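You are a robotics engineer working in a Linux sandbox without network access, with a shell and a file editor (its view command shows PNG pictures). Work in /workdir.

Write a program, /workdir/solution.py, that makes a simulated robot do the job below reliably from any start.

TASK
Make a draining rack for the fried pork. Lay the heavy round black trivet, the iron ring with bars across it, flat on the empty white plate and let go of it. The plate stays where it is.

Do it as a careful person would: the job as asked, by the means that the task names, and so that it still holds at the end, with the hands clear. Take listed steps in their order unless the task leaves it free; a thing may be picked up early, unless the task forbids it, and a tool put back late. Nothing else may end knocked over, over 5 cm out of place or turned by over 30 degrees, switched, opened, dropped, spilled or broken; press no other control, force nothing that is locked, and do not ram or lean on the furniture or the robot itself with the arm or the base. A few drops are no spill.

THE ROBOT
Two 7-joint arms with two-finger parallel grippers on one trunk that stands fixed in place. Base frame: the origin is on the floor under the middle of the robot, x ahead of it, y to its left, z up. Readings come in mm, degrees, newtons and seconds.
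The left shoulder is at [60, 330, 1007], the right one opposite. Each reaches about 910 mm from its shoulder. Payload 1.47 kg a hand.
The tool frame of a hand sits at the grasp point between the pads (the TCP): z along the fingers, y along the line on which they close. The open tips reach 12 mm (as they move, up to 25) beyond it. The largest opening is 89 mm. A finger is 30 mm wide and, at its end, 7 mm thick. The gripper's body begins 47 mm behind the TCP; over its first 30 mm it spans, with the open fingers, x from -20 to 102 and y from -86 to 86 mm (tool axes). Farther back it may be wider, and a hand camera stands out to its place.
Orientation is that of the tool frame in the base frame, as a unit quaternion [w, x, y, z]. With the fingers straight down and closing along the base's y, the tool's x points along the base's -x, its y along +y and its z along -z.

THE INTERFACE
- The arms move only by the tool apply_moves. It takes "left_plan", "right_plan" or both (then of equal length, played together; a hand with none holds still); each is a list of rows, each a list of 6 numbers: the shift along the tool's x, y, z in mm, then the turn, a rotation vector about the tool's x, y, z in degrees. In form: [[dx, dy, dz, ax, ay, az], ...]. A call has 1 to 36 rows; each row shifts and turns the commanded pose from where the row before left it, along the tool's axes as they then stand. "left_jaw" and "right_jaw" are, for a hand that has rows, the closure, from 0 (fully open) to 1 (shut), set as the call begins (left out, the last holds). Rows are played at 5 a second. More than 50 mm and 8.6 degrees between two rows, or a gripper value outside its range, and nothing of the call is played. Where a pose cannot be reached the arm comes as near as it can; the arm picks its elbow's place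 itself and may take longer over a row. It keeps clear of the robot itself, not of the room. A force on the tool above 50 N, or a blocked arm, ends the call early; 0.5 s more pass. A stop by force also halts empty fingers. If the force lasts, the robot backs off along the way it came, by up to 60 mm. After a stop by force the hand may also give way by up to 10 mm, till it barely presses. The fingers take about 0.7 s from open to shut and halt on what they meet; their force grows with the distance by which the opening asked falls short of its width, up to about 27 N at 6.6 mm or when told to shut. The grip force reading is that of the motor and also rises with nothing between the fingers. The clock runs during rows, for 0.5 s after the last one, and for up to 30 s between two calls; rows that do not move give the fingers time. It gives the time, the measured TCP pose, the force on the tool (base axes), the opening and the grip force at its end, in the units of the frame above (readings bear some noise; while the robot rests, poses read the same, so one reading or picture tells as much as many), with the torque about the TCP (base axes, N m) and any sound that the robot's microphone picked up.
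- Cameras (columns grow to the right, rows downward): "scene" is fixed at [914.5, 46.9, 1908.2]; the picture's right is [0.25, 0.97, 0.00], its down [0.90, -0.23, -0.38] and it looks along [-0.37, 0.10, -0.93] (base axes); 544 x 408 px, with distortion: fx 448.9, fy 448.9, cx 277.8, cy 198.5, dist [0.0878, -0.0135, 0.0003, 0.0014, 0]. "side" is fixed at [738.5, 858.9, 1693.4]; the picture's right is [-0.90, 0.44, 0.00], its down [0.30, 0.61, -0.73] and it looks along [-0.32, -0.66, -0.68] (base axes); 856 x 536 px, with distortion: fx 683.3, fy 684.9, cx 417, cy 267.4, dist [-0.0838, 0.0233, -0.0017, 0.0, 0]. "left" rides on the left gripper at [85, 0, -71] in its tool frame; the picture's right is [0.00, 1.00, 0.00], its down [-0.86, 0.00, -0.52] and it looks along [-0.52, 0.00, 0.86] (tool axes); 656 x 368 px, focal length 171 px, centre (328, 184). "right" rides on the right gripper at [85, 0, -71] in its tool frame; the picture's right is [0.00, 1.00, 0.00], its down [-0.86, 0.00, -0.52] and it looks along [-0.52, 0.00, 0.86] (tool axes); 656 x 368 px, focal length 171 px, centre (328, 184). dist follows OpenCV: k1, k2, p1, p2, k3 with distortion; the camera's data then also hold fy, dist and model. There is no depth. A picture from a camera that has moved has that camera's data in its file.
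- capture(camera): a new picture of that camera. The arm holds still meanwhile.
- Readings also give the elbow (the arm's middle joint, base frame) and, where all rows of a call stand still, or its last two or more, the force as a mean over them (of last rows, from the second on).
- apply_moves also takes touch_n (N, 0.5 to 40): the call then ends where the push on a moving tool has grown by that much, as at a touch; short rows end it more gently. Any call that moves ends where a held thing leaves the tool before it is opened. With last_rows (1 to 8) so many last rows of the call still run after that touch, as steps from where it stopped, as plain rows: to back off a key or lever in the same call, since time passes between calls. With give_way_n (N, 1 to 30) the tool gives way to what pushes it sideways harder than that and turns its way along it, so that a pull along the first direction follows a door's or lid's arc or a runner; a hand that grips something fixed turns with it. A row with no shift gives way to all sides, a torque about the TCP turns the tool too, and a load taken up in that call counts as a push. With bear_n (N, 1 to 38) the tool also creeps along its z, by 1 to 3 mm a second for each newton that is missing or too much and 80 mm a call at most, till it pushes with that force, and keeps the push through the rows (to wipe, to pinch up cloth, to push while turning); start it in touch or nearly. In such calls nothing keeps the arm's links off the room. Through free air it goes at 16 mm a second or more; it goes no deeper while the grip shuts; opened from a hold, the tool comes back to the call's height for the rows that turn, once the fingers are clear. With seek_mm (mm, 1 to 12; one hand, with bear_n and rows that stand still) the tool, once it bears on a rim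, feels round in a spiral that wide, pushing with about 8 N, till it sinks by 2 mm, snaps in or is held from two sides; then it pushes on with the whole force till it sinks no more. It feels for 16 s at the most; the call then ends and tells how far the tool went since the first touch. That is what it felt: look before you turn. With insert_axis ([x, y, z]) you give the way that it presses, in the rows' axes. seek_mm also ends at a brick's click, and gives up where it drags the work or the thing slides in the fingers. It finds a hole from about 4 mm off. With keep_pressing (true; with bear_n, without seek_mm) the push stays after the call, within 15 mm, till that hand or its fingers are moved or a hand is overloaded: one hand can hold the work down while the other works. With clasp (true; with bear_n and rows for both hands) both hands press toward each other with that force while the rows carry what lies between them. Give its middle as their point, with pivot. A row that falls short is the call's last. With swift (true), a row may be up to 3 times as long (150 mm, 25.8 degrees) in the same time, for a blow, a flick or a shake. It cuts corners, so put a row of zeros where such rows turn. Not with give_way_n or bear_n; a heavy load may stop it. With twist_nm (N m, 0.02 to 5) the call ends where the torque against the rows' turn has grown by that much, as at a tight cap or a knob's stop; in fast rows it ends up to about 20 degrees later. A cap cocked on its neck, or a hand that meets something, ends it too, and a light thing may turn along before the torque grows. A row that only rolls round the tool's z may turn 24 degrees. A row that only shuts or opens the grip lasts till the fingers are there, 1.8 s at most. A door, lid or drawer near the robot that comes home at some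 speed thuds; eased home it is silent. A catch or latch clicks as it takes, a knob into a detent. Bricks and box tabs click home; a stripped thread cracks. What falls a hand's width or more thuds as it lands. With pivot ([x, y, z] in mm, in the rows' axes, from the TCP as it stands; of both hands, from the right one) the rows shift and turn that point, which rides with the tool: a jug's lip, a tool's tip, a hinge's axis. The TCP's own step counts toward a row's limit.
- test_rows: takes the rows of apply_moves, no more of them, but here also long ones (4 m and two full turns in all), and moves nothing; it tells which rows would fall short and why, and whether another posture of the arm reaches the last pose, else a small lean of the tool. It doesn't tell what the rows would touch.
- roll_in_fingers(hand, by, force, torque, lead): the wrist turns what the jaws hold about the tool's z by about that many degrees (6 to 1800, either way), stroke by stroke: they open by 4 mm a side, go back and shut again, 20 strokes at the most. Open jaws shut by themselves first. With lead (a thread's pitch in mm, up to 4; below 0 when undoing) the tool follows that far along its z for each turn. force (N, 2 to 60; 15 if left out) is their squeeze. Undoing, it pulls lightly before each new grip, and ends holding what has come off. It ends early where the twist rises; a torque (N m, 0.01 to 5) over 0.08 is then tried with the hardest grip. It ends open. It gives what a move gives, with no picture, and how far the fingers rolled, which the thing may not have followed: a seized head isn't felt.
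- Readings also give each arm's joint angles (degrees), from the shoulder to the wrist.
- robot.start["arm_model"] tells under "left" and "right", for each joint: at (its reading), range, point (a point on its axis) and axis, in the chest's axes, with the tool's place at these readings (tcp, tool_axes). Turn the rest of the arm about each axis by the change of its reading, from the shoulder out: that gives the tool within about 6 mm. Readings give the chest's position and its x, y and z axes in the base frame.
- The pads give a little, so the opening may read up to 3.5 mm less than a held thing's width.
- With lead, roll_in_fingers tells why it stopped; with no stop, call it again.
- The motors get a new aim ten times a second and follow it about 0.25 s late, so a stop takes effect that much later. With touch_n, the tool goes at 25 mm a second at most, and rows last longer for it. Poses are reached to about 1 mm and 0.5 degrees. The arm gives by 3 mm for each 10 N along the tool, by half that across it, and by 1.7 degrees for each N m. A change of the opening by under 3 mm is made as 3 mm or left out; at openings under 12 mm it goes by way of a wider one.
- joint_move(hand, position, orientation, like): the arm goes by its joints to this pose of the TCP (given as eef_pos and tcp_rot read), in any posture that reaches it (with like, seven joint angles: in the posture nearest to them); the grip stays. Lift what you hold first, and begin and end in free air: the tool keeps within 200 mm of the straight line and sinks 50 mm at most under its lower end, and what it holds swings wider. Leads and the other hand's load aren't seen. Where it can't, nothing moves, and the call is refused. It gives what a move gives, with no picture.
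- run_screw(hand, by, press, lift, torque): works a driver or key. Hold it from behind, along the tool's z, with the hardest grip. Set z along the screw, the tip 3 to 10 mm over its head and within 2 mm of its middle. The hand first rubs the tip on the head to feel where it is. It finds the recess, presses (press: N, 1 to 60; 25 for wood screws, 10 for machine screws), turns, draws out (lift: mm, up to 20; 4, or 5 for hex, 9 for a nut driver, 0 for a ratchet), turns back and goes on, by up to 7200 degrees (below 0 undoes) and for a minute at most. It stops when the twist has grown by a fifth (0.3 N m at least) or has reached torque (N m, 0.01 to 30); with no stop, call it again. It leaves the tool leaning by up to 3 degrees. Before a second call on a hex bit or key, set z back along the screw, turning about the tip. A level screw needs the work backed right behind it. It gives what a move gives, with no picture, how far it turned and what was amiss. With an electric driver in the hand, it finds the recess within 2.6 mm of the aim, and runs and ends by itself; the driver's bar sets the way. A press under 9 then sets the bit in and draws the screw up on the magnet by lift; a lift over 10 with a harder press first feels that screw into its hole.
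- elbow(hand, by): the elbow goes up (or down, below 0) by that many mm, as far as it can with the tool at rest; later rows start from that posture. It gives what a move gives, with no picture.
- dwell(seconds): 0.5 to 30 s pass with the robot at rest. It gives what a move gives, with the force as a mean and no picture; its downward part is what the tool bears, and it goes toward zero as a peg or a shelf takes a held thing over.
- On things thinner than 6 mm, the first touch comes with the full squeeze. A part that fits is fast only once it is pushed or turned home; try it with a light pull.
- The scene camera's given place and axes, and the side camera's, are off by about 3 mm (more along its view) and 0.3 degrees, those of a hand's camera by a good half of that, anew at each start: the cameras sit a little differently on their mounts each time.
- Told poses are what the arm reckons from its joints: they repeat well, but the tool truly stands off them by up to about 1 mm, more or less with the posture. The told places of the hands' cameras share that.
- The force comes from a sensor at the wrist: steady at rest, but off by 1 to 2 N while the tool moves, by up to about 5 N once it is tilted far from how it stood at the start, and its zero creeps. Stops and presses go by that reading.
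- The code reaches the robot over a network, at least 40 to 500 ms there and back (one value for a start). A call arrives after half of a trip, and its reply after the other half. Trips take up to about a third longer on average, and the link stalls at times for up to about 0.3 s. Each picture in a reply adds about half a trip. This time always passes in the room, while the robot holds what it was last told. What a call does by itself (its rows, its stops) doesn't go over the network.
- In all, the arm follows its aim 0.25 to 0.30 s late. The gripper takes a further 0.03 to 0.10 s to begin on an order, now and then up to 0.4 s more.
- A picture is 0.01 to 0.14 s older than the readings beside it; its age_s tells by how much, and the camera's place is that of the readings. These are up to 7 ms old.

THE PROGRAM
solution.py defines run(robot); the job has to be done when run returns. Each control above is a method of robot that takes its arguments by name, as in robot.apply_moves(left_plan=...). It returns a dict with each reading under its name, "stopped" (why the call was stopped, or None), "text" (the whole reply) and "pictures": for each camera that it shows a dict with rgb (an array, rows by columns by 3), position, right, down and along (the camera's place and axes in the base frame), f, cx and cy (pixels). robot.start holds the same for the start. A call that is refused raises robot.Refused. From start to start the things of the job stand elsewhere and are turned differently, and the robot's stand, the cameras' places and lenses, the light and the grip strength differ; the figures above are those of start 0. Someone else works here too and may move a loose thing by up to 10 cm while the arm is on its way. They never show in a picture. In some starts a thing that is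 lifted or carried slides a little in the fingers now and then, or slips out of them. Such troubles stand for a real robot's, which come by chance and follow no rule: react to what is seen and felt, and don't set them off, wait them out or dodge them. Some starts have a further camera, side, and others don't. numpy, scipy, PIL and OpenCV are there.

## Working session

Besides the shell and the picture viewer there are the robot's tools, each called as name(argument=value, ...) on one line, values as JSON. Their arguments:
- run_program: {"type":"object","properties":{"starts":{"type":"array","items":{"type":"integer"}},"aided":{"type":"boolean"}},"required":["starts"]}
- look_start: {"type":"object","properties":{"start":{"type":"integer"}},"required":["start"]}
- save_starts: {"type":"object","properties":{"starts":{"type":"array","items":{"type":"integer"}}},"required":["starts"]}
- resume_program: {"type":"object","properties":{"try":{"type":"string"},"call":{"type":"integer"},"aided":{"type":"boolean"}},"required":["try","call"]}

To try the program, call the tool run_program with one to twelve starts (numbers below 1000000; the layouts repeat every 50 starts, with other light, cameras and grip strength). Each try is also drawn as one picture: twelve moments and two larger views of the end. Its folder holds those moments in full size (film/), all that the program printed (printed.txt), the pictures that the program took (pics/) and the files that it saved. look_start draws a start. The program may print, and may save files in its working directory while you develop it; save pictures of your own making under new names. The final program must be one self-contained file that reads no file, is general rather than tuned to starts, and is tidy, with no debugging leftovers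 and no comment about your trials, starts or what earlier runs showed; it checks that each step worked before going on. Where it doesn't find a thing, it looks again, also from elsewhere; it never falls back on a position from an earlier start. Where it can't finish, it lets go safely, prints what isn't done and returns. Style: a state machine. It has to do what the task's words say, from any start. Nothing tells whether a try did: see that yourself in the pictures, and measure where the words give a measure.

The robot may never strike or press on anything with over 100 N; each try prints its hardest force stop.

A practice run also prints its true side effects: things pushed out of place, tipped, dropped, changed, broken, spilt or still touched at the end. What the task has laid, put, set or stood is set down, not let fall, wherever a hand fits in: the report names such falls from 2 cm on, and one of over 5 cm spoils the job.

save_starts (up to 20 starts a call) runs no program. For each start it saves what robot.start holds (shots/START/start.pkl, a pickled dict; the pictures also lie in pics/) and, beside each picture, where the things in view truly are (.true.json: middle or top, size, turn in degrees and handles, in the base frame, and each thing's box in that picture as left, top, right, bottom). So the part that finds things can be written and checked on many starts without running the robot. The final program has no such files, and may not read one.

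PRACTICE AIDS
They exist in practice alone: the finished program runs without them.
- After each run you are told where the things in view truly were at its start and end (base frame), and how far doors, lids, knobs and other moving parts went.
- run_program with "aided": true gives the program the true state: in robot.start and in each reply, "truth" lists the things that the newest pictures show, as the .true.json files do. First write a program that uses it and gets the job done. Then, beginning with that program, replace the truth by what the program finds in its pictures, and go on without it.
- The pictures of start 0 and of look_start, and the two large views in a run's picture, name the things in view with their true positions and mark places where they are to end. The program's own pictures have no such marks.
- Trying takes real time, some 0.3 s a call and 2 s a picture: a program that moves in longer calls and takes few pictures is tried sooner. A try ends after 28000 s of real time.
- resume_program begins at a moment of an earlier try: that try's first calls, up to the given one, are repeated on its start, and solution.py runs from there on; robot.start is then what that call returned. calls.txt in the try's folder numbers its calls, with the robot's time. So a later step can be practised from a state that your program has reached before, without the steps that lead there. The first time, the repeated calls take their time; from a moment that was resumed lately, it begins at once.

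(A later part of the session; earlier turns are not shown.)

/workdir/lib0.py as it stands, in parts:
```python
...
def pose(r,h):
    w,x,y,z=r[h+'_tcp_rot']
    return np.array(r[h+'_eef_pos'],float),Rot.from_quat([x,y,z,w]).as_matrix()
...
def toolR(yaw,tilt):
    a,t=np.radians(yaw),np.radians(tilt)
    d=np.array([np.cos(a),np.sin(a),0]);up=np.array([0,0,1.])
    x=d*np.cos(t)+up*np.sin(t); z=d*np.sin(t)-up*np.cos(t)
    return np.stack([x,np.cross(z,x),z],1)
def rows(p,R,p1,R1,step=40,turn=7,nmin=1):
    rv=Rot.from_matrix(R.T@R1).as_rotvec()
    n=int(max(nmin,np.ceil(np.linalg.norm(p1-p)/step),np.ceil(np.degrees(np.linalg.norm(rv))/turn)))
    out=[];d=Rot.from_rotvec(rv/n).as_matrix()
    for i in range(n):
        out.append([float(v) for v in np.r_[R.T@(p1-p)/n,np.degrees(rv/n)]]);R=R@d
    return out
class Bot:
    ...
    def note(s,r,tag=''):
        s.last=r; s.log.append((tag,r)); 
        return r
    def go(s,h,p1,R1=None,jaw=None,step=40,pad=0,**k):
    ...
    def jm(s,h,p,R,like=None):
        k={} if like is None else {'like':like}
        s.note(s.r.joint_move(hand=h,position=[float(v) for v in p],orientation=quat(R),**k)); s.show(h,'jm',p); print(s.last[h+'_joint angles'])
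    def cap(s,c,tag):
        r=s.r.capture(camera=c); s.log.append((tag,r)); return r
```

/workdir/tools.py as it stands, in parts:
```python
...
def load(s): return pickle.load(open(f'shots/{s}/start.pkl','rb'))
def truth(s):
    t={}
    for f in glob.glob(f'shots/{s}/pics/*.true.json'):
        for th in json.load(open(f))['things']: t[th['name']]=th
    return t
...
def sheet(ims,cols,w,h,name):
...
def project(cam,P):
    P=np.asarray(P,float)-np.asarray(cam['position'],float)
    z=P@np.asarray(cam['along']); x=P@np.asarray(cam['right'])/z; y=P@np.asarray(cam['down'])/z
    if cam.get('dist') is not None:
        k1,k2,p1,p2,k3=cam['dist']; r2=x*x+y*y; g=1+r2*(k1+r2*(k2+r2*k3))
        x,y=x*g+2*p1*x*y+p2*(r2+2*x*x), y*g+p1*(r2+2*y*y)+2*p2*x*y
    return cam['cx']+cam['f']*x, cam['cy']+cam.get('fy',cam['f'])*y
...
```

View /workdir/runs/004_start0/film.png

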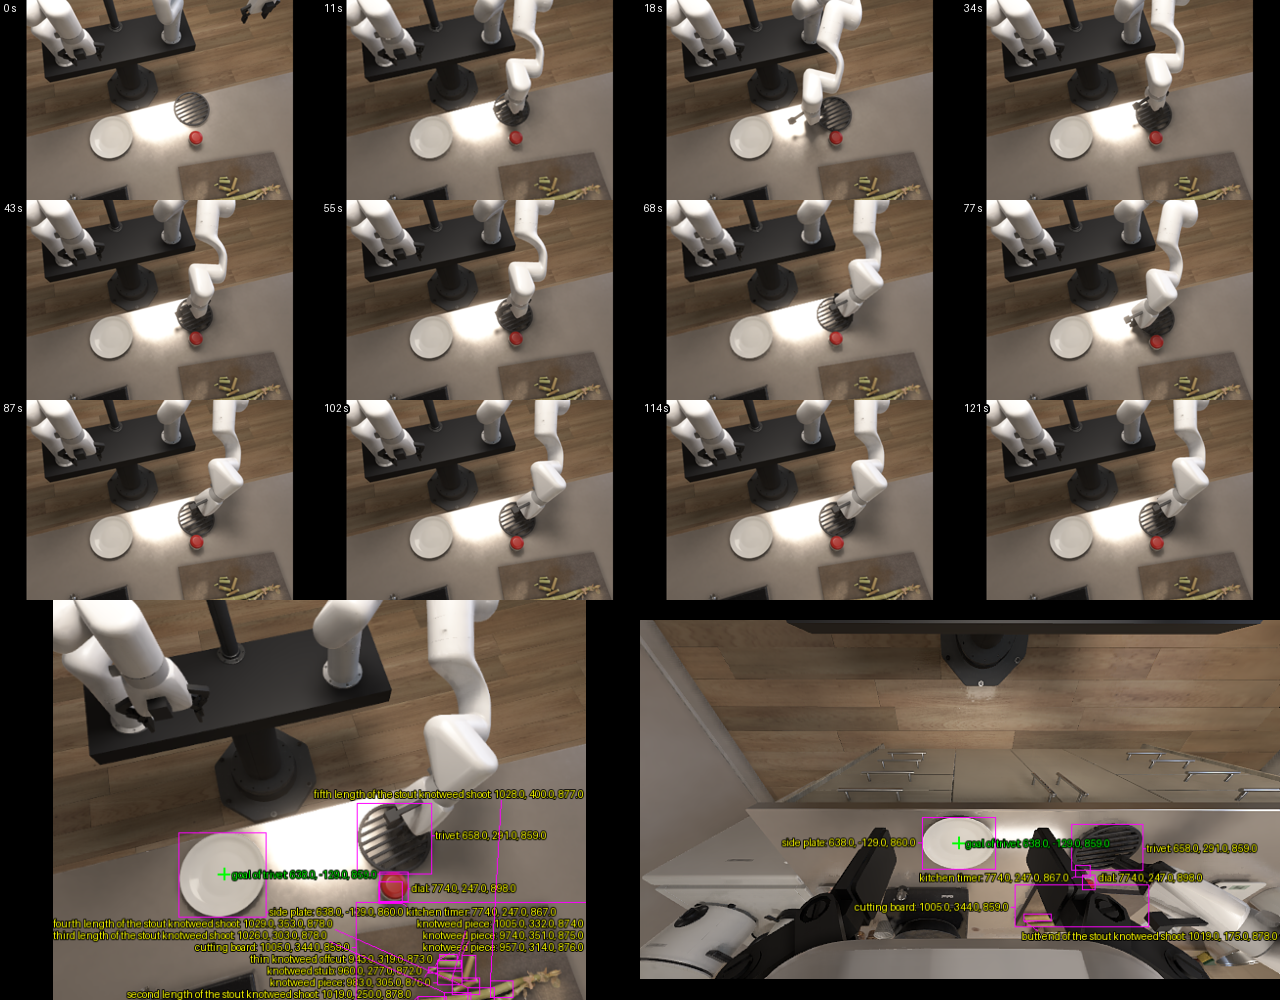

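```bash
cd /workdir; cat lib0.py > solution.py; cat >> solution.py <<'E'
def run(robot):
    b=Bot(robot); h='left'
    b.show=lambda *a:None
    def tr():
        r=b.cap('scene','s'); t=[t for t in r['truth'] if t['name']=='trivet'][0]; print('   TRUE',t['centre'],t['yaw']); return t
    T=tr()
    c=np.array(T['centre']); yaw=(T['yaw']+90)%180-90
    R=toolR(yaw,0)
    n=R[:,1]*np.sign(R[0,1])*(1)
    n=R[:,1]*(-np.sign(R[1,1]))
    print(n)
    b.jm(h,[c[0],c[1],1020],R,like=[0,10,0,80,0,70,0])
    for off in np.arange(50,146,2.0):
        q=c+n*off
        b.go(h,[q[0],q[1],886],R)
        r=b.go(h,[q[0],q[1],860],R,step=3,touch_n=2)
        p=np.array(r[h+'_eef_pos'])
        o=(p-c)@n
        print('finger from %.1f to %.1f  tip z %.1f'%(o-51.4,o-44.4,p[2]-12.3),r[h+'_wrist_force'])
        b.go(h,[p[0],p[1],886],R)
    tr()
E
python3 -c "
from tools import *
for s in (15,18,25,36): print(s,truth(s)['trivet'])"
```

```text
15 {'name': 'trivet', 'centre': [641.0, 289.0, 859.0], 'size': [180.0, 180.0, 18.0], 'yaw': 0.0, 'tilt': 0, 'foot_top_z': [850.0, 868.0], 'box': [296, 196, 379, 257]}
18 {'name': 'trivet', 'centre': [646.0, 145.0, 859.0], 'size': [180.0, 180.0, 18.0], 'yaw': 11.0, 'tilt': 0, 'foot_top_z': [850.0, 868.0], 'box': [5, 211, 122, 273]}
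25 {'name': 'trivet', 'centre': [596.0, 136.0, 859.0], 'size': [180.0, 180.0, 18.0], 'yaw': 174.0, 'tilt': 0, 'foot_top_z': [850.0, 868.0], 'box': [283, 191, 349, 242]}
36 {'name': 'trivet', 'centre': [698.0, 56.0, 859.0], 'size': [180.0, 180.0, 18.0], 'yaw': -5.0, 'tilt': 0, 'foot_top_z': [850.0, 868.0], 'box': [265, 237, 334, 284]}
```

run_program(starts=[18], aided=true)

```text
start 18: the program ran to its end; ended at 179 s after 147 calls; force stops 0; side effects: none; picture: runs/005_start18/film.png
truly, at the start (base frame, mm): trivet middle [646.0, 145.0, 859.0], turned 11.0 degrees; side plate middle [695.0, -172.0, 860.0], turned 144.0 degrees
truly, at the end (base frame, mm): trivet middle [646.0, 145.0, 859.0], turned 11.0 degrees; side plate middle [695.0, -172.0, 860.0], turned 144.0 degrees; dial middle [800.0, 250.0, 898.0], turned to 0.0 degrees (shut 0.0, open 355.0); kitchen timer middle [800.0, 250.0, 867.0], turned -90.0 degrees; induction plate heat dial middle [904.0, -320.0, 887.0], turned to 210.0 degrees (shut 210.0, open 0.0); butt end of the stout knotweed shoot middle [1069.0, 175.0, 878.0], turned 96.0 degrees; knotweed stub middle [1010.0, 277.0, 872.0], turned 98.0 degrees; right pan cupboard door middle [629.0, 25.0, 452.0], turned to 0.0 degrees (shut 0.0, open 108.0); thin knotweed offcut middle [993.0, 319.0, 873.0], turned 81.0 degrees; butt end of the slender knotweed shoot middle [1089.0, 177.0, 878.0], turned 95.0 degrees
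truly, parts that move: dial turns from 0 (shut) to 355 (open) degrees: 0 at the start, 0 to 0 on the way, 0 at the end; right pan cupboard door turns from 0 (shut) to 108 (open) degrees: 0 at the start, 0 to 0 on the way, 0 at the end; induction plate heat dial turns from 210 (shut) to 0 (open) degrees: 210 at the start, 210 to 210 on the way, 210 at the end
to 11.3  tip z 867.8 [0.2, 0.2, 0.6]
finger from 6.9 to 13.9  tip z 867.6 [-0.5, 0.1, 0.6]
finger from 9.1 to 16.1  tip z 867.7 [-0.4, -0.1, 0.7]
finger from 9.7 to 16.7  tip z 867.7 [-0.5, 0.3, 0.6]
finger from 13.1 to 20.1  tip z 867.6 [-0.2, 0.0, 0.2]
finger from 14.5 to 21.5  tip z 867.6 [-0.5, 0.2, 0.7]
finger from 16.9 to 23.9  tip z 867.7 [0.0, 0.2, 0.8]
finger from 18.2 to 25.2  tip z 867.8 [-0.3, -0.1, 0.1]
finger from 20.8 to 27.8  tip z 867.4 [-0.6, 0.2, 0.4]
finger from 22.6 to 29.6  tip z 867.6 [-0.4, 0.3, 0.8]
finger from 24.6 to 31.6  tip z 867.8 [-0.3, 0.0, 0.5]
finger from 27.0 to 34.0  tip z 867.6 [0.1, 0.0, 0.8]
finger from 28.9 to 35.9  tip z 867.4 [-0.5, 0.2, 0.6]
finger from 30.2 to 37.2  tip z 867.9 [-0.2, 0.1, 0.5]
finger from 32.8 to 39.8  tip z 867.5 [-0.4, -0.1, 0.5]
finger from 34.8 to 41.8  tip z 868.0 [-0.3, 0.3, 0.7]
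finger from 36.5 to 43.5  tip z 867.7 [-0.2, 0.1, 0.8]
finger from 38.8 to 45.8  tip z 867.7 [-0.1, 0.2, 0.8]
finger from 41.4 to 48.4  tip z 867.4 [-0.3, 0.0, 0.3]
finger from 42.7 to 49.7  tip z 867.4 [-0.4, -0.2, 0.7]
finger from 44.9 to 51.9  tip z 867.7 [-0.3, 0.0, 0.5]
finger from 46.7 to 53.7  tip z 867.6 [-0.3, -0.3, 0.7]
finger from 48.6 to 55.6  tip z 867.4 [-0.1, 0.0, 0.7]
finger from 50.9 to 57.9  tip z 867.5 [0.0, -0.2, 0.4]
finger from 52.4 to 59.4  tip z 867.4 [-0.5, 0.3, 0.6]
finger from 55.3 to 62.3  tip z 867.5 [-0.4, 0.1, 0.5]
finger from 56.4 to 63.4  tip z 867.5 [-0.2, -0.2, 0.8]
finger from 59.0 to 66.0  tip z 867.6 [-0.4, 0.1, 0.6]
finger from 61.0 to 68.0  tip z 867.4 [-0.1, 0.1, 0.5]
finger from 62.4 to 69.4  tip z 867.5 [-0.3, 0.7, 0.6]
finger from 64.8 to 71.8  tip z 867.7 [-0.3, 0.1, 0.5]
finger from 66.3 to 73.3  tip z 867.4 [-0.4, 0.0, 0.8]
finger from 69.0 to 76.0  tip z 867.4 [-0.4, 0.0, 0.7]
finger from 71.0 to 78.0  tip z 867.9 [-0.3, -0.1, 0.6]
finger from 72.8 to 79.8  tip z 867.6 [-0.4, 0.0, 0.6]
finger from 74.7 to 81.7  tip z 867.9 [-0.4, -0.2, 0.6]
finger from 76.2 to 83.2  tip z 867.4 [-0.4, -0.2, 0.5]
finger from 79.4 to 86.4  tip z 867.7 [-0.4, 0.1, 0.5]
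finger from 80.2 to 87.2  tip z 867.5 [-0.5, 0.0, 0.3]
finger from 82.6 to 89.6  tip z 867.8 [-0.2, -0.3, 0.4]
finger from 85.4 to 92.4  tip z 867.5 [-0.7, 0.1, 0.6]
finger from 86.1 to 93.1  tip z 867.8 [-0.6, 0.2, 0.5]
finger from 88.6 to 95.6  tip z 867.7 [-0.3, -0.1, 0.3]
finger from 90.2 to 97.2  tip z 865.9 [-0.4, -0.1, 1.8]
finger from 92.9 to 99.9  tip z 859.9 [-0.4, -0.3, 0.3]
   TRUE [646.0, 145.0, 859.0] 11.0
```

```bash
cd /workdir; cat lib0.py > solution.py; cat >> solution.py <<'E'
def run(robot):
    b=Bot(robot); h='left'
    show=b.show
    b.show=lambda *a:None
    def tr(n='trivet'):
        r=b.cap('scene','s'); t=[t for t in r['truth'] if t['name']==n][0]; print('   TRUE',t['centre'],t['yaw'],t['tilt']); return t
    T=tr(); P=tr('side plate')
    c=np.array(T['centre']); yaw=(T['yaw']+90+90)%180-90
    R=toolR(yaw,0)
    n=R[:,1]*np.sign(R[0,1])*-1
    b.jm(h,[c[0],c[1],1020],R,like=[0,10,0,80,0,70,0])
    for off in np.arange(50,130,4.0):
        q=c+n*off
        b.go(h,[q[0],q[1],886],R)
        r=b.go(h,[q[0],q[1],865],R,step=3,touch_n=2)
        p=np.array(r[h+'_eef_pos'])
        o=(p-c)@n
        print('finger from %.1f to %.1f  tip z %.1f'%(o-51.4,o-44.4,p[2]-12.3))
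        b.go(h,[p[0],p[1],886],R)
    b.go(h,[450,250,1000],R)
    # plate profile
    h='right'; pc=np.array(P['centre']); R=toolR(0,0)
    b.jm(h,[pc[0],pc[1],1020],R,like=[0,10,0,80,0,70,0])
    b.go(h,[pc[0],pc[1],920],R,jaw=1.0)
    for off in [0,30,45,50,55,60,65,70,74,78,82,86,90,94]:
        b.go(h,[pc[0],pc[1]-off,900],R)
        r=b.go(h,[pc[0],pc[1]-off,870],R,step=3,touch_n=1.5)
        p=np.array(r[h+'_eef_pos'])
        print('plate corner r %.1f  tip z %.1f'%(np.hypot(pc[1]-p[1]+7,15),p[2]-24.5))
        b.go(h,[p[0],p[1],900],R)
    b.go(h,[450,-330,1050],R)
    tr('side plate')
    # pinch the overhang
    b.show=show
    h='left'
    a=np.radians(-20); z=np.array([np.cos(a),np.sin(a),0]); y=np.array([0,0,1.]); 
    R=np.stack([np.cross(y,z),y,z],1)
    T=tr(); c=np.array(T['centre'])
    at=lambda d,zz:np.r_[c[:2]-z[:2]*d,zz]
    b.jm(h,at(170,950),R)
    b.go(h,at(150,861),R,jaw=0.6,pad=3)
    b.cap('left','a'); b.cap('side','a')
    b.go(h,at(98,861),R,step=4,touch_n=3)
    b.note(robot.apply_moves(left_plan=[[0]*6]*6,left_jaw=1.0)); b.show(h,'shut')
    b.cap('left','b'); b.cap('side','b')
    tr()
    b.go(h,at(98,875),R,step=2,pad=3); tr()
    b.go(h,at(98,895),R,step=2,pad=3); tr()
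    b.cap('left','c'); b.cap('side','c')
    b.go(h,at(98,861),R,step=2,pad=3); tr()
    b.note(robot.apply_moves(left_plan=[[0]*6]*6,left_jaw=.6)); b.show(h,'open')
    b.go(h,at(150,861),R)
    pickle.dump(b.log,open('log.pkl','wb'))
E
```

```text
(no output)
```

run_program(starts=[25], aided=true)

```text
start 25: the program ran to its end; ended at 229 s after 130 calls; force stops 0; side effects: trivet is still touched; trivet doesn't lie flat; picture: runs/006_start25/film.png
truly, at the start (base frame, mm): trivet middle [596.0, 136.0, 859.0], turned 174.0 degrees; side plate middle [676.0, -150.0, 860.0], turned 17.0 degrees
truly, at the end (base frame, mm): trivet middle [583.0, 77.0, 862.0], turned 163.0 degrees; side plate middle [676.0, -150.0, 860.0], turned 18.0 degrees; kitchen timer middle [750.0, 200.0, 867.0], turned -90.0 degrees; dial middle [750.0, 200.0, 898.0], turned to 0.0 degrees (shut 0.0, open 355.0); right pan cupboard door middle [579.0, -25.0, 452.0], turned to 0.0 degrees (shut 0.0, open 108.0); induction plate heat dial middle [853.0, -370.0, 887.0], turned to 210.0 degrees (shut 210.0, open 0.0)
truly, parts that move: dial turns from 0 (shut) to 355 (open) degrees: 0 at the start, 0 to 0 on the way, 0 at the end; right pan cupboard door turns from 0 (shut) to 108 (open) degrees: 0 at the start, 0 to 0 on the way, 0 at the end; induction plate heat dial turns from 210 (shut) to 0 (open) degrees: 210 at the start, 210 to 210 on the way, 210 at the end; top larder cabinet drawer slides from 0 (shut) to 495 (open) mm: 0 at the start, 0 to 0 on the way, 0 at the end; second larder cabinet drawer slides from 0 (shut) to 495 (open) mm: 0 at the start, 0 to 0 on the way, 0 at the end; left pan cupboard door turns from 0 (shut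) to 108 (open) degrees: 0 at the start, 0 to 0 on the way, 0 at the end
rom 34.7 to 41.7  tip z 852.7
finger from 39.8 to 46.8  tip z 853.0
finger from 43.0 to 50.0  tip z 853.0
finger from 45.6 to 52.6  tip z 852.7
finger from 50.7 to 57.7  tip z 851.8
finger from 54.6 to 61.6  tip z 851.7
finger from 59.0 to 66.0  tip z 852.9
finger from 61.7 to 68.7  tip z 851.8
finger from 67.7 to 74.7  tip z 852.6
finger from 70.7 to 77.7  tip z 853.0
finger from 73.9 to 80.9  tip z 852.3
[16.4, 37.5, -0.3, 55.7, 0.2, 87.0, 16.2]
plate corner r 16.5  tip z 855.9
plate corner r 40.2  tip z 855.9
plate corner r 53.5  tip z 856.0
plate corner r 59.1  tip z 855.7
plate corner r 63.8  tip z 855.7
plate corner r 68.6  tip z 855.6
plate corner r 73.0  tip z 858.1
plate corner r 77.5  tip z 860.3
plate corner r 82.5  tip z 861.8
plate corner r 85.9  tip z 863.1
plate corner r 90.1  tip z 864.8
plate corner r 93.6  tip z 866.7
plate corner r 97.4  tip z 868.7
plate corner r 102.3  tip z 869.7
   TRUE [676.0, -150.0, 860.0] 18.0 0
   TRUE [640.0, 63.0, 859.0] 169.0 0
jm [480.25225447 121.14342437 950.        ] t 190.8 [479.8, 120.5, 950.3] F [0.8, 0.0, 0.1] M [-0.01, 0.02, -0.05] gap 88.8 0.1 None []
[105.0, -58.5, -92.1, 164.4, 175.0, 70.3, -147.1]
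go [499.04610688 114.3030215  861.        ] t 193.0 [499.4, 114.7, 860.3] F [0.5, -0.6, 0.3] M [0.0, 0.04, 0.06] gap 36.0 0.1 None []
go [547.91012316  96.51797405 861.        ] t 195.9 [502.0, 113.6, 860.6] F [0.5, 0.0, -0.2] M [-0.03, -0.03, -0.03] gap 36.0 0.0 stopped in row 3 (left hand): the force on the tool changed by as much as was asked; the commanded pose now lies on the row's line, as far along as the tool got []
shut None t 198.5 [502.0, 113.7, 860.6] F [0.6, -0.3, 0.0] M [-0.02, 0.0, 0.01] gap 0.0 22.6 None []
   TRUE [640.0, 63.0, 859.0] 169.0 0
go [547.91012316  96.51797405 875.        ] t 207.7 [548.6, 96.8, 876.6] F [-0.2, -0.2, -0.7] M [-0.02, 0.01, 0.07] gap 0.0 22.9 None []
   TRUE [647.0, 60.0, 859.0] 169.0 0
go [547.91012316  96.51797405 895.        ] t 211.9 [547.9, 97.0, 894.3] F [0.6, -0.2, 0.1] M [-0.02, 0.01, 0.0] gap 0.0 22.6 None []
   TRUE [647.0, 60.0, 859.0] 169.0 0
go [547.91012316  96.51797405 861.        ] t 219.1 [548.9, 94.3, 871.8] F [-0.6, 1.0, 20.3] M [-0.41, -0.27, 0.03] gap 0.0 22.3 None []
   TRUE [649.0, 57.0, 866.0] 169.0 6
open None t 227.5 [548.3, 93.9, 889.0] F [-9.9, 10.4, 33.2] M [0.5, 0.44, 0.15] gap 30.0 0.1 None []
go [499.04610688 114.3030215  861.        ] t 228.9 [496.0, 115.3, 839.8] F [-0.9, -2.2, 6.4] M [0.05, -0.24, -0.02] gap 38.4 3.6 None []
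```

```bash
cd /workdir; head -28 runs/006_start25/printed.txt
```

```text
   TRUE [596.0, 136.0, 859.0] 174.0 0
   TRUE [676.0, -150.0, 860.0] 17.0 0
[71.5, 42.3, -78.9, 81.9, 41.4, 88.7, 79.1]
finger from -1.3 to 5.7  tip z 867.7
finger from 1.7 to 8.7  tip z 868.2
finger from 6.8 to 13.8  tip z 867.8
finger from 10.5 to 17.5  tip z 868.1
finger from 15.2 to 22.2  tip z 868.0
finger from 19.2 to 26.2  tip z 867.5
finger from 22.0 to 29.0  tip z 857.1
finger from 26.6 to 33.6  tip z 852.0
finger from 30.4 to 37.4  tip z 853.2
finger from 34.7 to 41.7  tip z 852.7
finger from 39.8 to 46.8  tip z 853.0
finger from 43.0 to 50.0  tip z 853.0
finger from 45.6 to 52.6  tip z 852.7
finger from 50.7 to 57.7  tip z 851.8
finger from 54.6 to 61.6  tip z 851.7
finger from 59.0 to 66.0  tip z 852.9
finger from 61.7 to 68.7  tip z 851.8
finger from 67.7 to 74.7  tip z 852.6
finger from 70.7 to 77.7  tip z 853.0
finger from 73.9 to 80.9  tip z 852.3
[16.4, 37.5, -0.3, 55.7, 0.2, 87.0, 16.2]
plate corner r 16.5  tip z 855.9
plate corner r 40.2  tip z 855.9
plate corner r 53.5  tip z 856.0
plate corner r 59.1  tip z 855.7
```

View /workdir/runs/006_start25/film.png

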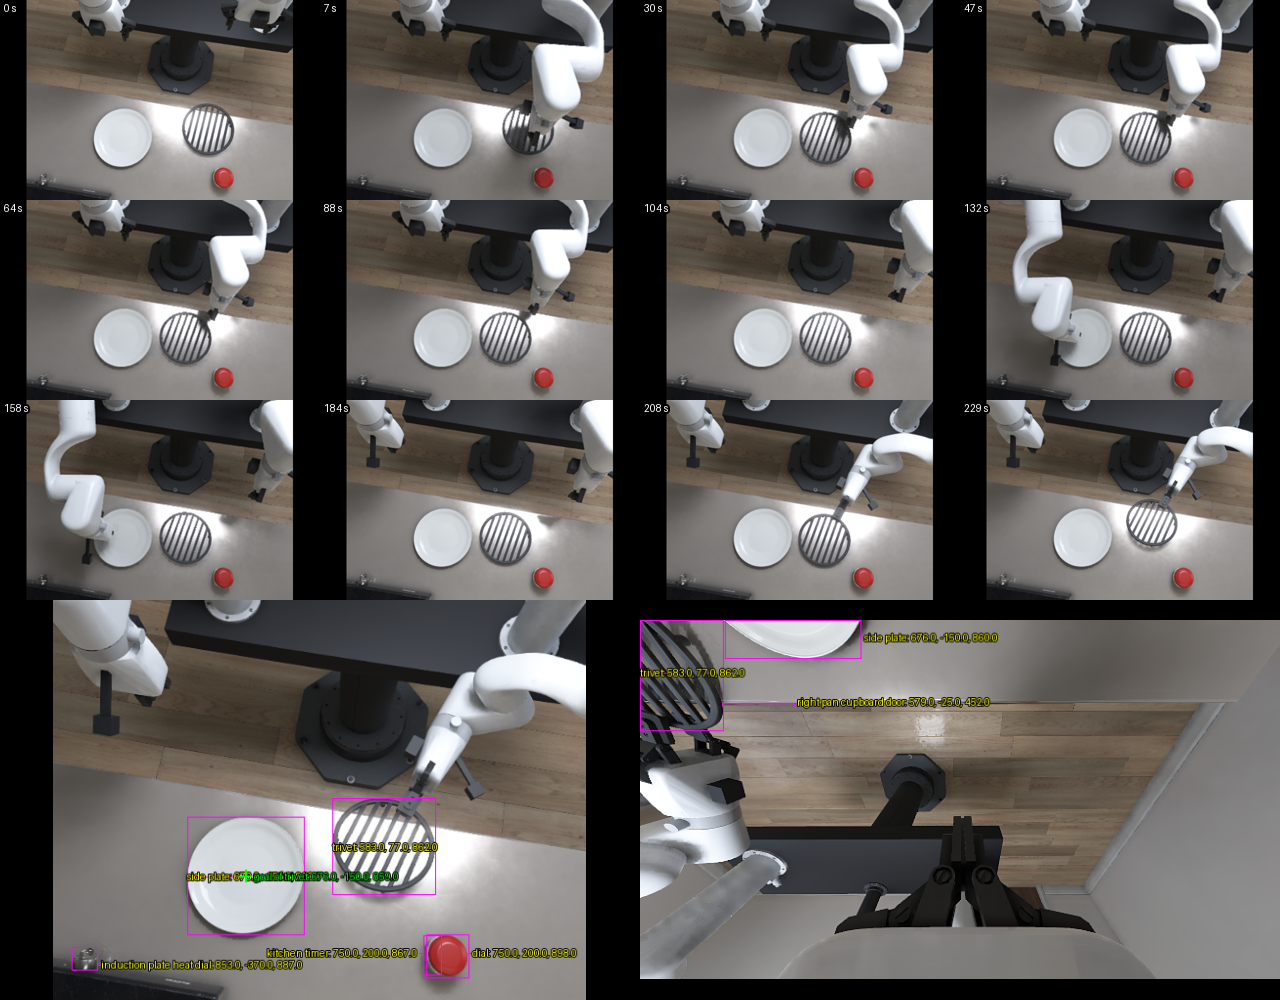

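```bash
cd /workdir; python3 -c "
from tools import *
L=pickle.load(open('runs/006_start25/log.pkl','rb'))
ims=[]
for tag,r in L:
    if tag in('a','c'):
        for k,cam in r['pictures'].items():
            if k=='left' and tag=='a':
                c=np.array([640,63,0.]);p=cam['position'];d=c-p;d[2]=0;D=np.linalg.norm(d);d/=D;s=np.array([d[1],-d[0],0])
                a=np.arange(-130,130,0.15);z=np.arange(890,835,-0.15);A,Z=np.meshgrid(a,z)
                P=c+A[...,None]*s+Z[...,None]*np.array([0,0,1])
                u,v=project(cam,P); im=cv2.remap(cam['rgb'],u.astype('f4'),v.astype('f4'),cv2.INTER_CUBIC)
                im=(255*(im/255.)**0.6).astype('u1')
                for zz in (850,858,868): cv2.line(im,(0,int((890-zz)/.15)),(260,int((890-zz)/.15)),(255,255,0),1)
                top=im; print(p,D)
            ims.append((tag+k,cam['rgb']))
sheet(ims,2,867,540,'a.png')
a=cv2.imread('a.png');cv2.imwrite('a.png',np.vstack([top[:,:a.shape[1],::-1],a[:,:top.shape[1]]]))"
```

```text
[462.1 218.6 860.2] 236.34671565308452
```

View /workdir/a.png

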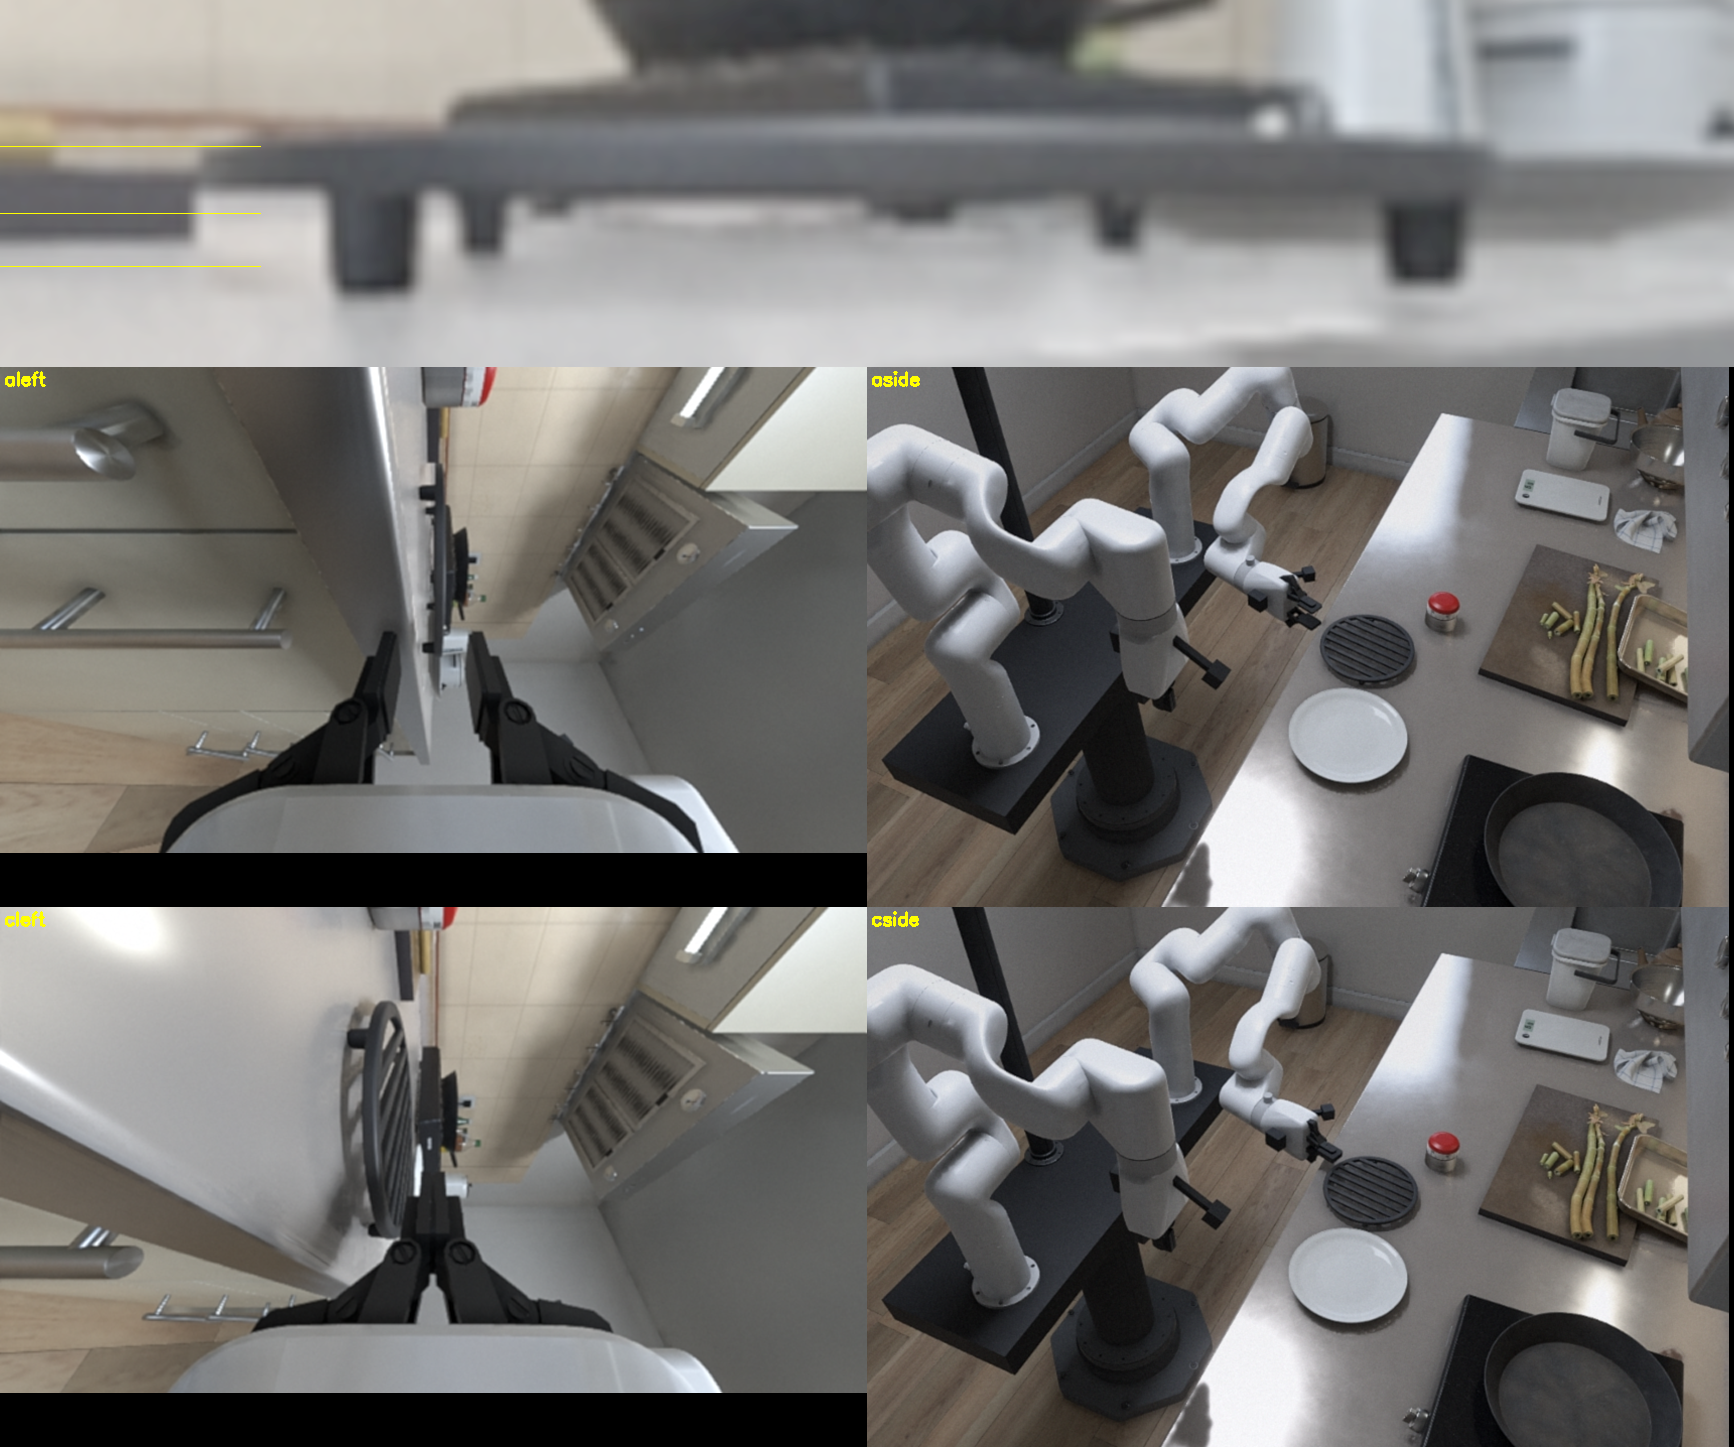

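```bash
cd /workdir; cat lib0.py > solution.py; cat >> solution.py <<'E'
UP=np.array([0,0,1.])
def flatR(az,lean,side):
    a,t=np.radians(az),np.radians(lean)
    u=np.array([np.cos(a),np.sin(a),0])
    z=u*np.sin(t)-UP*np.cos(t); n=u*np.cos(t)+UP*np.sin(t)
    y=n*side
    return np.stack([np.cross(y,z),y,z],1),n
def run(robot):
    b=Bot(robot)
    def tr(n='trivet'):
        for cam in ('scene','left','right'):
            r=b.cap(cam,'s'); t=[t for t in r['truth'] if t['name']==n]
            if t: t=t[0];print('   TRUE',t['centre'],t['yaw'],t['tilt']); return t
    def both(pl,pr,step=10,pad=0,**k):
        a=pose(b.last,'left');c=pose(b.last,'right')
        n=int(np.ceil(max(np.linalg.norm(pl-a[0]),np.linalg.norm(pr-c[0]))/step))
        z=[[0]*6]*pad
        b.note(robot.apply_moves(left_plan=rows(*a,pl,a[1],nmin=n)+z,right_plan=rows(*c,pr,c[1],nmin=n)+z,**k))
        b.show('left','L');b.show('right','R')
    T=tr(); c=np.array(T['centre']); c[2]=0
    for lean in (40,15):
        print('=== lean',lean)
        T=tr(); c=np.array(T['centre']); c[2]=0
        ax=np.radians(-110); u=np.array([np.cos(ax),np.sin(ax),0])
        RL,nL=flatR(-110,lean,1); RR,nR=flatR(70,lean,-1)
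        print(RL[:,0],RR[:,0])
        def tcp(R,n,uu,out,z,e=4):
            return c-uu*(90+out)+UP*z+R[:,2]*(e-24.5)-n*7
        b.jm('left',tcp(RL,nL,u,15,950),RL,like=[0,10,0,80,0,70,0])
        b.jm('right',tcp(RR,nR,-u,15,950),RR,like=[0,10,0,80,0,70,0])
        both(tcp(RL,nL,u,15,880),tcp(RR,nR,-u,15,880),30,left_jaw=1.0,right_jaw=1.0,pad=3)
        zz=861.5 if lean>30 else 860
        both(tcp(RL,nL,u,15,zz),tcp(RR,nR,-u,15,zz),5,pad=2)
        b.cap('left','pre');b.cap('right','pre');b.cap('side','pre')
        both(tcp(RL,nL,u,0,zz),tcp(RR,nR,-u,0,zz),3,pad=2); tr()
        both(tcp(RL,nL,u,-3,zz),tcp(RR,nR,-u,-3,zz),1,pad=2); tr()
        up=lambda d:both(pose(b.last,'left')[0]+d,pose(b.last,'right')[0]+d,4,pad=2)
        up(UP*25); tr()
        b.cap('left','up');b.cap('right','up');b.cap('side','up')
        b.note(robot.dwell(seconds=5)); b.show('left','L');b.show('right','R'); tr()
        up(np.array([-20,-40,0.])); tr()
        up(np.array([20,40,0.])); tr()
        up(UP*-25); tr()
        both(tcp(RL,nL,u,15,zz),tcp(RR,nR,-u,15,zz),3,pad=2); tr()
        both(tcp(RL,nL,u,15,950),tcp(RR,nR,-u,15,950),20)
    pickle.dump(b.log,open('log.pkl','wb'))
E
```

```text
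(no output)
```

run_program(starts=[16], aided=true)

```text
start 16: the program ran to its end; ended at 77 s after 57 calls; force stops 1, the hardest at 51 N; side effects: none; picture: runs/007_start16/film.png
truly, at the start (base frame, mm): trivet middle [603.0, 135.0, 859.0], turned -155.0 degrees; side plate middle [667.0, -232.0, 860.0], turned 72.0 degrees
truly, at the end (base frame, mm): trivet middle [645.0, 55.0, 859.0], turned -154.0 degrees; side plate middle [667.0, -232.0, 860.0], turned 72.0 degrees; dial middle [750.0, 250.0, 898.0], turned to 0.0 degrees (shut 0.0, open 355.0); kitchen timer middle [750.0, 250.0, 867.0], turned -90.0 degrees; knotweed stub middle [960.0, 277.0, 872.0], turned 98.0 degrees; thin knotweed offcut middle [943.0, 319.0, 873.0], turned 81.0 degrees; knotweed piece middle [957.0, 314.0, 876.0], turned 74.0 degrees; knotweed piece middle [983.0, 305.0, 876.0], turned 62.0 degrees; butt end of the stout knotweed shoot middle [1019.0, 175.0, 878.0], turned 96.0 degrees; knotweed piece middle [974.0, 351.0, 875.0], turned 139.0 degrees; second length of the stout knotweed shoot middle [1019.0, 250.0, 878.0], turned 82.0 degrees; butt end of the slender knotweed shoot middle [1039.0, 177.0, 878.0], turned 95.0 degrees; knotweed piece middle [1005.0, 332.0, 874.0], turned 98.0 degrees; induction plate heat dial middle [854.0, -320.0, 887.0], turned to 210.0 degrees (shut 210.0, open 0.0); second length of the slender knotweed shoot middle [1040.0, 254.0, 877.0], turned 86.0 degrees; third length of the stout knotweed shoot middle [1026.0, 303.0, 878.0], turned 85.0 degrees
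truly, parts that move: dial turns from 0 (shut) to 355 (open) degrees: 0 at the start, 0 to 0 on the way, 0 at the end; induction plate heat dial turns from 210 (shut) to 0 (open) degrees: 210 at the start, 210 to 210 on the way, 210 at the end
]
[32.7, 20.1, -11.0, 94.3, 17.7, 57.0, 34.3]
L None t 47.4 [685.4, 166.3, 897.9] F [-0.2, 0.0, 0.2] M [0.01, -0.01, 0.01] gap 0.0 19.4 None []
R None t 47.4 [607.2, -54.0, 898.0] F [0.1, -0.2, 0.1] M [0.02, 0.02, 0.0] gap 0.0 0.0 None []
L None t 49.5 [686.0, 166.5, 878.3] F [0.0, 0.0, 0.5] M [0.04, 0.02, 0.01] gap 0.0 19.1 None []
R None t 49.5 [605.2, -54.0, 878.5] F [0.1, 0.1, 0.1] M [-0.01, 0.02, 0.0] gap 0.0 0.1 None []
L None t 52.1 [681.9, 155.2, 877.9] F [1.7, 4.3, 0.0] M [0.06, -0.01, 0.03] gap 0.0 18.8 None []
R None t 52.1 [611.2, -43.2, 878.5] F [-3.5, -4.5, 1.9] M [0.0, 0.05, 0.06] gap 0.0 0.1 None []
   TRUE [646.0, 56.0, 859.0] -153.0 0
L None t 54.7 [682.1, 156.2, 878.2] F [4.3, 10.9, -0.4] M [0.14, -0.06, 0.05] gap 0.0 18.9 None []
R None t 54.7 [612.6, -42.3, 878.2] F [-5.8, -12.5, 4.1] M [-0.07, 0.09, 0.1] gap 0.0 0.0 None []
   TRUE [647.0, 57.0, 859.0] -152.0 0
L None t 57.3 [681.5, 155.8, 901.8] F [4.1, 10.9, -2.4] M [0.17, -0.04, -0.01] gap 0.0 18.8 None []
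R None t 57.3 [611.6, -42.0, 897.0] F [-3.9, -10.9, -3.0] M [-0.17, 0.09, 0.07] gap 0.8 0.8 None []
   TRUE [646.0, 57.0, 880.0] -152.0 2
L None t 63.6 [681.5, 155.8, 901.9] F [4.1, 10.8, -2.2] M [0.2, -0.04, -0.01] gap 0.0 19.1 None []
R None t 63.6 [611.6, -42.0, 897.0] F [-3.9, -11.0, -2.9] M [-0.15, 0.09, 0.07] gap 0.8 1.4 None []
   TRUE [646.0, 57.0, 880.0] -152.0 2
L None t 67.2 [660.9, 116.2, 902.0] F [3.9, 10.1, -2.0] M [0.19, -0.04, 0.03] gap 0.0 19.0 None []
R None t 67.2 [591.6, -82.0, 897.2] F [-3.7, -10.2, -2.9] M [-0.15, 0.08, 0.06] gap 0.8 1.3 None []
   TRUE [626.0, 17.0, 880.0] -152.0 2
L None t 70.7 [681.6, 155.8, 902.2] F [3.7, 9.7, -2.3] M [0.22, -0.07, -0.01] gap 0.0 19.1 None []
R None t 70.7 [611.4, -42.2, 897.9] F [-3.5, -9.9, -2.7] M [-0.18, 0.1, 0.06] gap 0.8 1.4 None []
   TRUE [646.0, 57.0, 881.0] -152.0 2
L None t 73.3 [682.2, 156.2, 878.1] F [3.9, 11.2, -0.2] M [0.18, -0.07, 0.04] gap 0.0 18.9 None []
R None t 73.3 [613.1, -42.0, 878.2] F [-4.9, -10.7, 4.0] M [-0.05, 0.08, 0.08] gap 0.8 1.1 None []
   TRUE [647.0, 57.0, 859.0] -152.0 0
L None t 75.5 [682.6, 154.7, 878.3] F [-0.1, 0.0, 0.3] M [0.02, 0.0, 0.0] gap 0.0 19.1 None []
R None t 75.5 [605.3, -46.3, 877.5] F [0.2, 0.0, -0.1] M [0.0, 0.03, 0.0] gap 0.0 0.1 None []
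   TRUE [645.0, 55.0, 859.0] -154.0 0
L None t 77.3 [686.0, 166.0, 967.0] F [0.2, 0.1, -0.2] M [-0.01, 0.04, -0.02] gap 0.0 19.0 None []
R None t 77.3 [605.3, -54.3, 967.2] F [0.2, -0.1, 0.0] M [0.01, 0.03, 0.0] gap 0.0 0.1 None []
```

```bash
cd /workdir; sed -e 's/; the commanded.*//' runs/007_start16/printed.txt | cut -c1-200 | head -42;  python3 -c "
from tools import *
L=pickle.load(open('runs/007_start16/log.pkl','rb'))
ims=[]
for tag,r in L:
    if tag in('up',):
        for k,cam in r['pictures'].items(): ims.append((tag+k,cam['rgb']))
sheet(ims,3,656,410,'a.png')"
```

```text
   TRUE [603.0, 135.0, 859.0] -155.0 0
=== lean 40
   TRUE [603.0, 135.0, 859.0] -155.0 0
[ 9.39692621e-01 -3.42020143e-01 -2.77555756e-17] [ 9.39692621e-01 -3.42020143e-01 -2.77555756e-17]
jm [645.25298282 251.08911621 961.20439782] t 4.4 [645.2, 251.1, 961.2] F [0.7, -0.4, 0.8] M [0.16, 0.09, -0.07] gap 88.8 0.1 None []
[-15.8, 38.6, 14.9, 70.2, 26.9, 89.3, -27.3]
jm [560.74701718  18.91088379 961.20439782] t 8.2 [560.7, 18.9, 961.4] F [0.4, -0.5, 0.2] M [0.05, 0.03, 0.04] gap 88.8 0.0 None []
[0.3, 13.1, 31.9, 116.2, 42.0, 27.1, 16.1]
L None t 10.0 [645.6, 250.1, 890.8] F [0.9, -0.6, 0.7] M [0.15, 0.11, -0.09] gap 0.0 19.4 None []
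R None t 10.0 [560.4, 19.5, 890.6] F [0.2, -0.1, 0.0] M [0.03, 0.01, 0.01] gap 0.0 21.4 None []
L None t 11.8 [644.3, 252.3, 873.4] F [0.8, -0.5, 0.9] M [0.16, 0.1, -0.08] gap 0.0 19.0 None []
R None t 11.8 [562.0, 19.9, 889.2] F [-8.1, -5.2, 24.9] M [0.19, 0.14, 0.05] gap 0.0 21.0 None []
L None t 15.7 [641.0, 236.2, 873.4] F [0.9, -0.4, 0.8] M [0.15, 0.1, -0.08] gap 0.0 19.1 None []
R None t 15.7 [573.1, 32.3, 888.1] F [-6.0, -7.9, 43.1] M [0.24, -0.39, 0.04] gap 0.0 21.1 None []
   TRUE [657.0, 64.0, 863.0] -154.0 3
L None t 17.9 [641.2, 236.2, 872.7] F [1.0, -0.3, 0.4] M [0.11, 0.11, -0.08] gap 0.0 18.9 stopped in row 7 (right hand): the force on the tool passed its limit at 51 N (the readings are from after the
R None t 17.9 [574.5, 32.1, 889.5] F [-1.5, -2.5, 4.7] M [0.05, 0.06, 0.04] gap 0.0 0.0 stopped in row 7 (right hand): the force on the tool passed its limit at 51 N (the readings are from after the s
   TRUE [658.0, 65.0, 859.0] -154.0 0
L None t 21.3 [640.6, 235.2, 897.8] F [1.1, -0.4, 0.5] M [0.12, 0.14, -0.09] gap 0.0 18.9 None []
R None t 21.3 [573.8, 32.4, 911.6] F [0.2, -0.3, 0.0] M [0.05, 0.01, 0.01] gap 0.0 0.1 None []
   TRUE [658.0, 65.0, 859.0] -154.0 0
L None t 27.6 [639.9, 235.8, 897.7] F [0.9, -0.5, 0.4] M [0.14, 0.11, -0.09] gap 0.0 19.4 None []
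R None t 27.6 [573.7, 32.4, 911.6] F [0.3, -0.2, -0.1] M [0.05, 0.02, 0.02] gap 0.0 0.1 None []
   TRUE [658.0, 65.0, 859.0] -154.0 0
L None t 31.1 [620.4, 195.7, 897.1] F [1.0, -0.4, 0.8] M [0.15, 0.12, -0.09] gap 0.0 18.6 None []
R None t 31.1 [554.0, -7.2, 912.0] F [0.5, -0.1, -0.1] M [0.04, 0.03, 0.04] gap 0.0 0.1 None []
   TRUE [658.0, 65.0, 859.0] -154.0 0
L None t 34.7 [640.3, 235.5, 898.0] F [0.8, -0.7, 0.8] M [0.18, 0.09, -0.07] gap 0.0 19.3 None []
R None t 34.7 [574.0, 32.2, 911.4] F [0.4, -0.2, 0.2] M [0.01, 0.03, 0.03] gap 0.0 0.1 None []
   TRUE [658.0, 65.0, 859.0] -154.0 0
L None t 37.3 [640.3, 236.7, 872.9] F [0.8, -0.6, 0.8] M [0.18, 0.1, -0.07] gap 0.0 19.2 None []
R None t 37.3 [574.1, 31.3, 889.3] F [-1.0, -2.0, 4.1] M [0.05, 0.03, 0.02] gap 0.0 0.0 None []
   TRUE [658.0, 65.0, 859.0] -154.0 0
L None t 40.3 [645.7, 250.6, 873.3] F [0.8, -0.5, 0.6] M [0.13, 0.1, -0.09] gap 0.0 18.7 None []
R None t 40.3 [566.2, 25.3, 886.3] F [4.7, 4.3, 18.4] M [0.2, -0.27, 0.08] gap 1.7 3.0 None []
   TRUE [651.0, 61.0, 866.0] -153.0 6
L None t 42.1 [645.0, 251.3, 961.0] F [1.0, -0.3, 0.2] M [0.09, 0.14, -0.09] gap 0.0 18.7 None []
R None t 42.1 [557.5, 15.4, 945.3] F [0.4, 0.2, -0.3] M [0.01, 0.01, 0.01] gap 0.0 0.0 None []
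=== lean 15
   TRUE [646.0, 56.0, 859.0] -153.0 0
[ 9.39692621e-01 -3.42020143e-01  1.38777878e-17] [ 0.93969262 -0.34202014  0.        ]
jm [686.03936488 166.00725089 967.98974612] t 43.7 [685.9, 164.9, 968.0] F [-0.1, -0.1, -0.1] M [0.01, 0.01, 0.01] gap 0.0 19.0 None []
```

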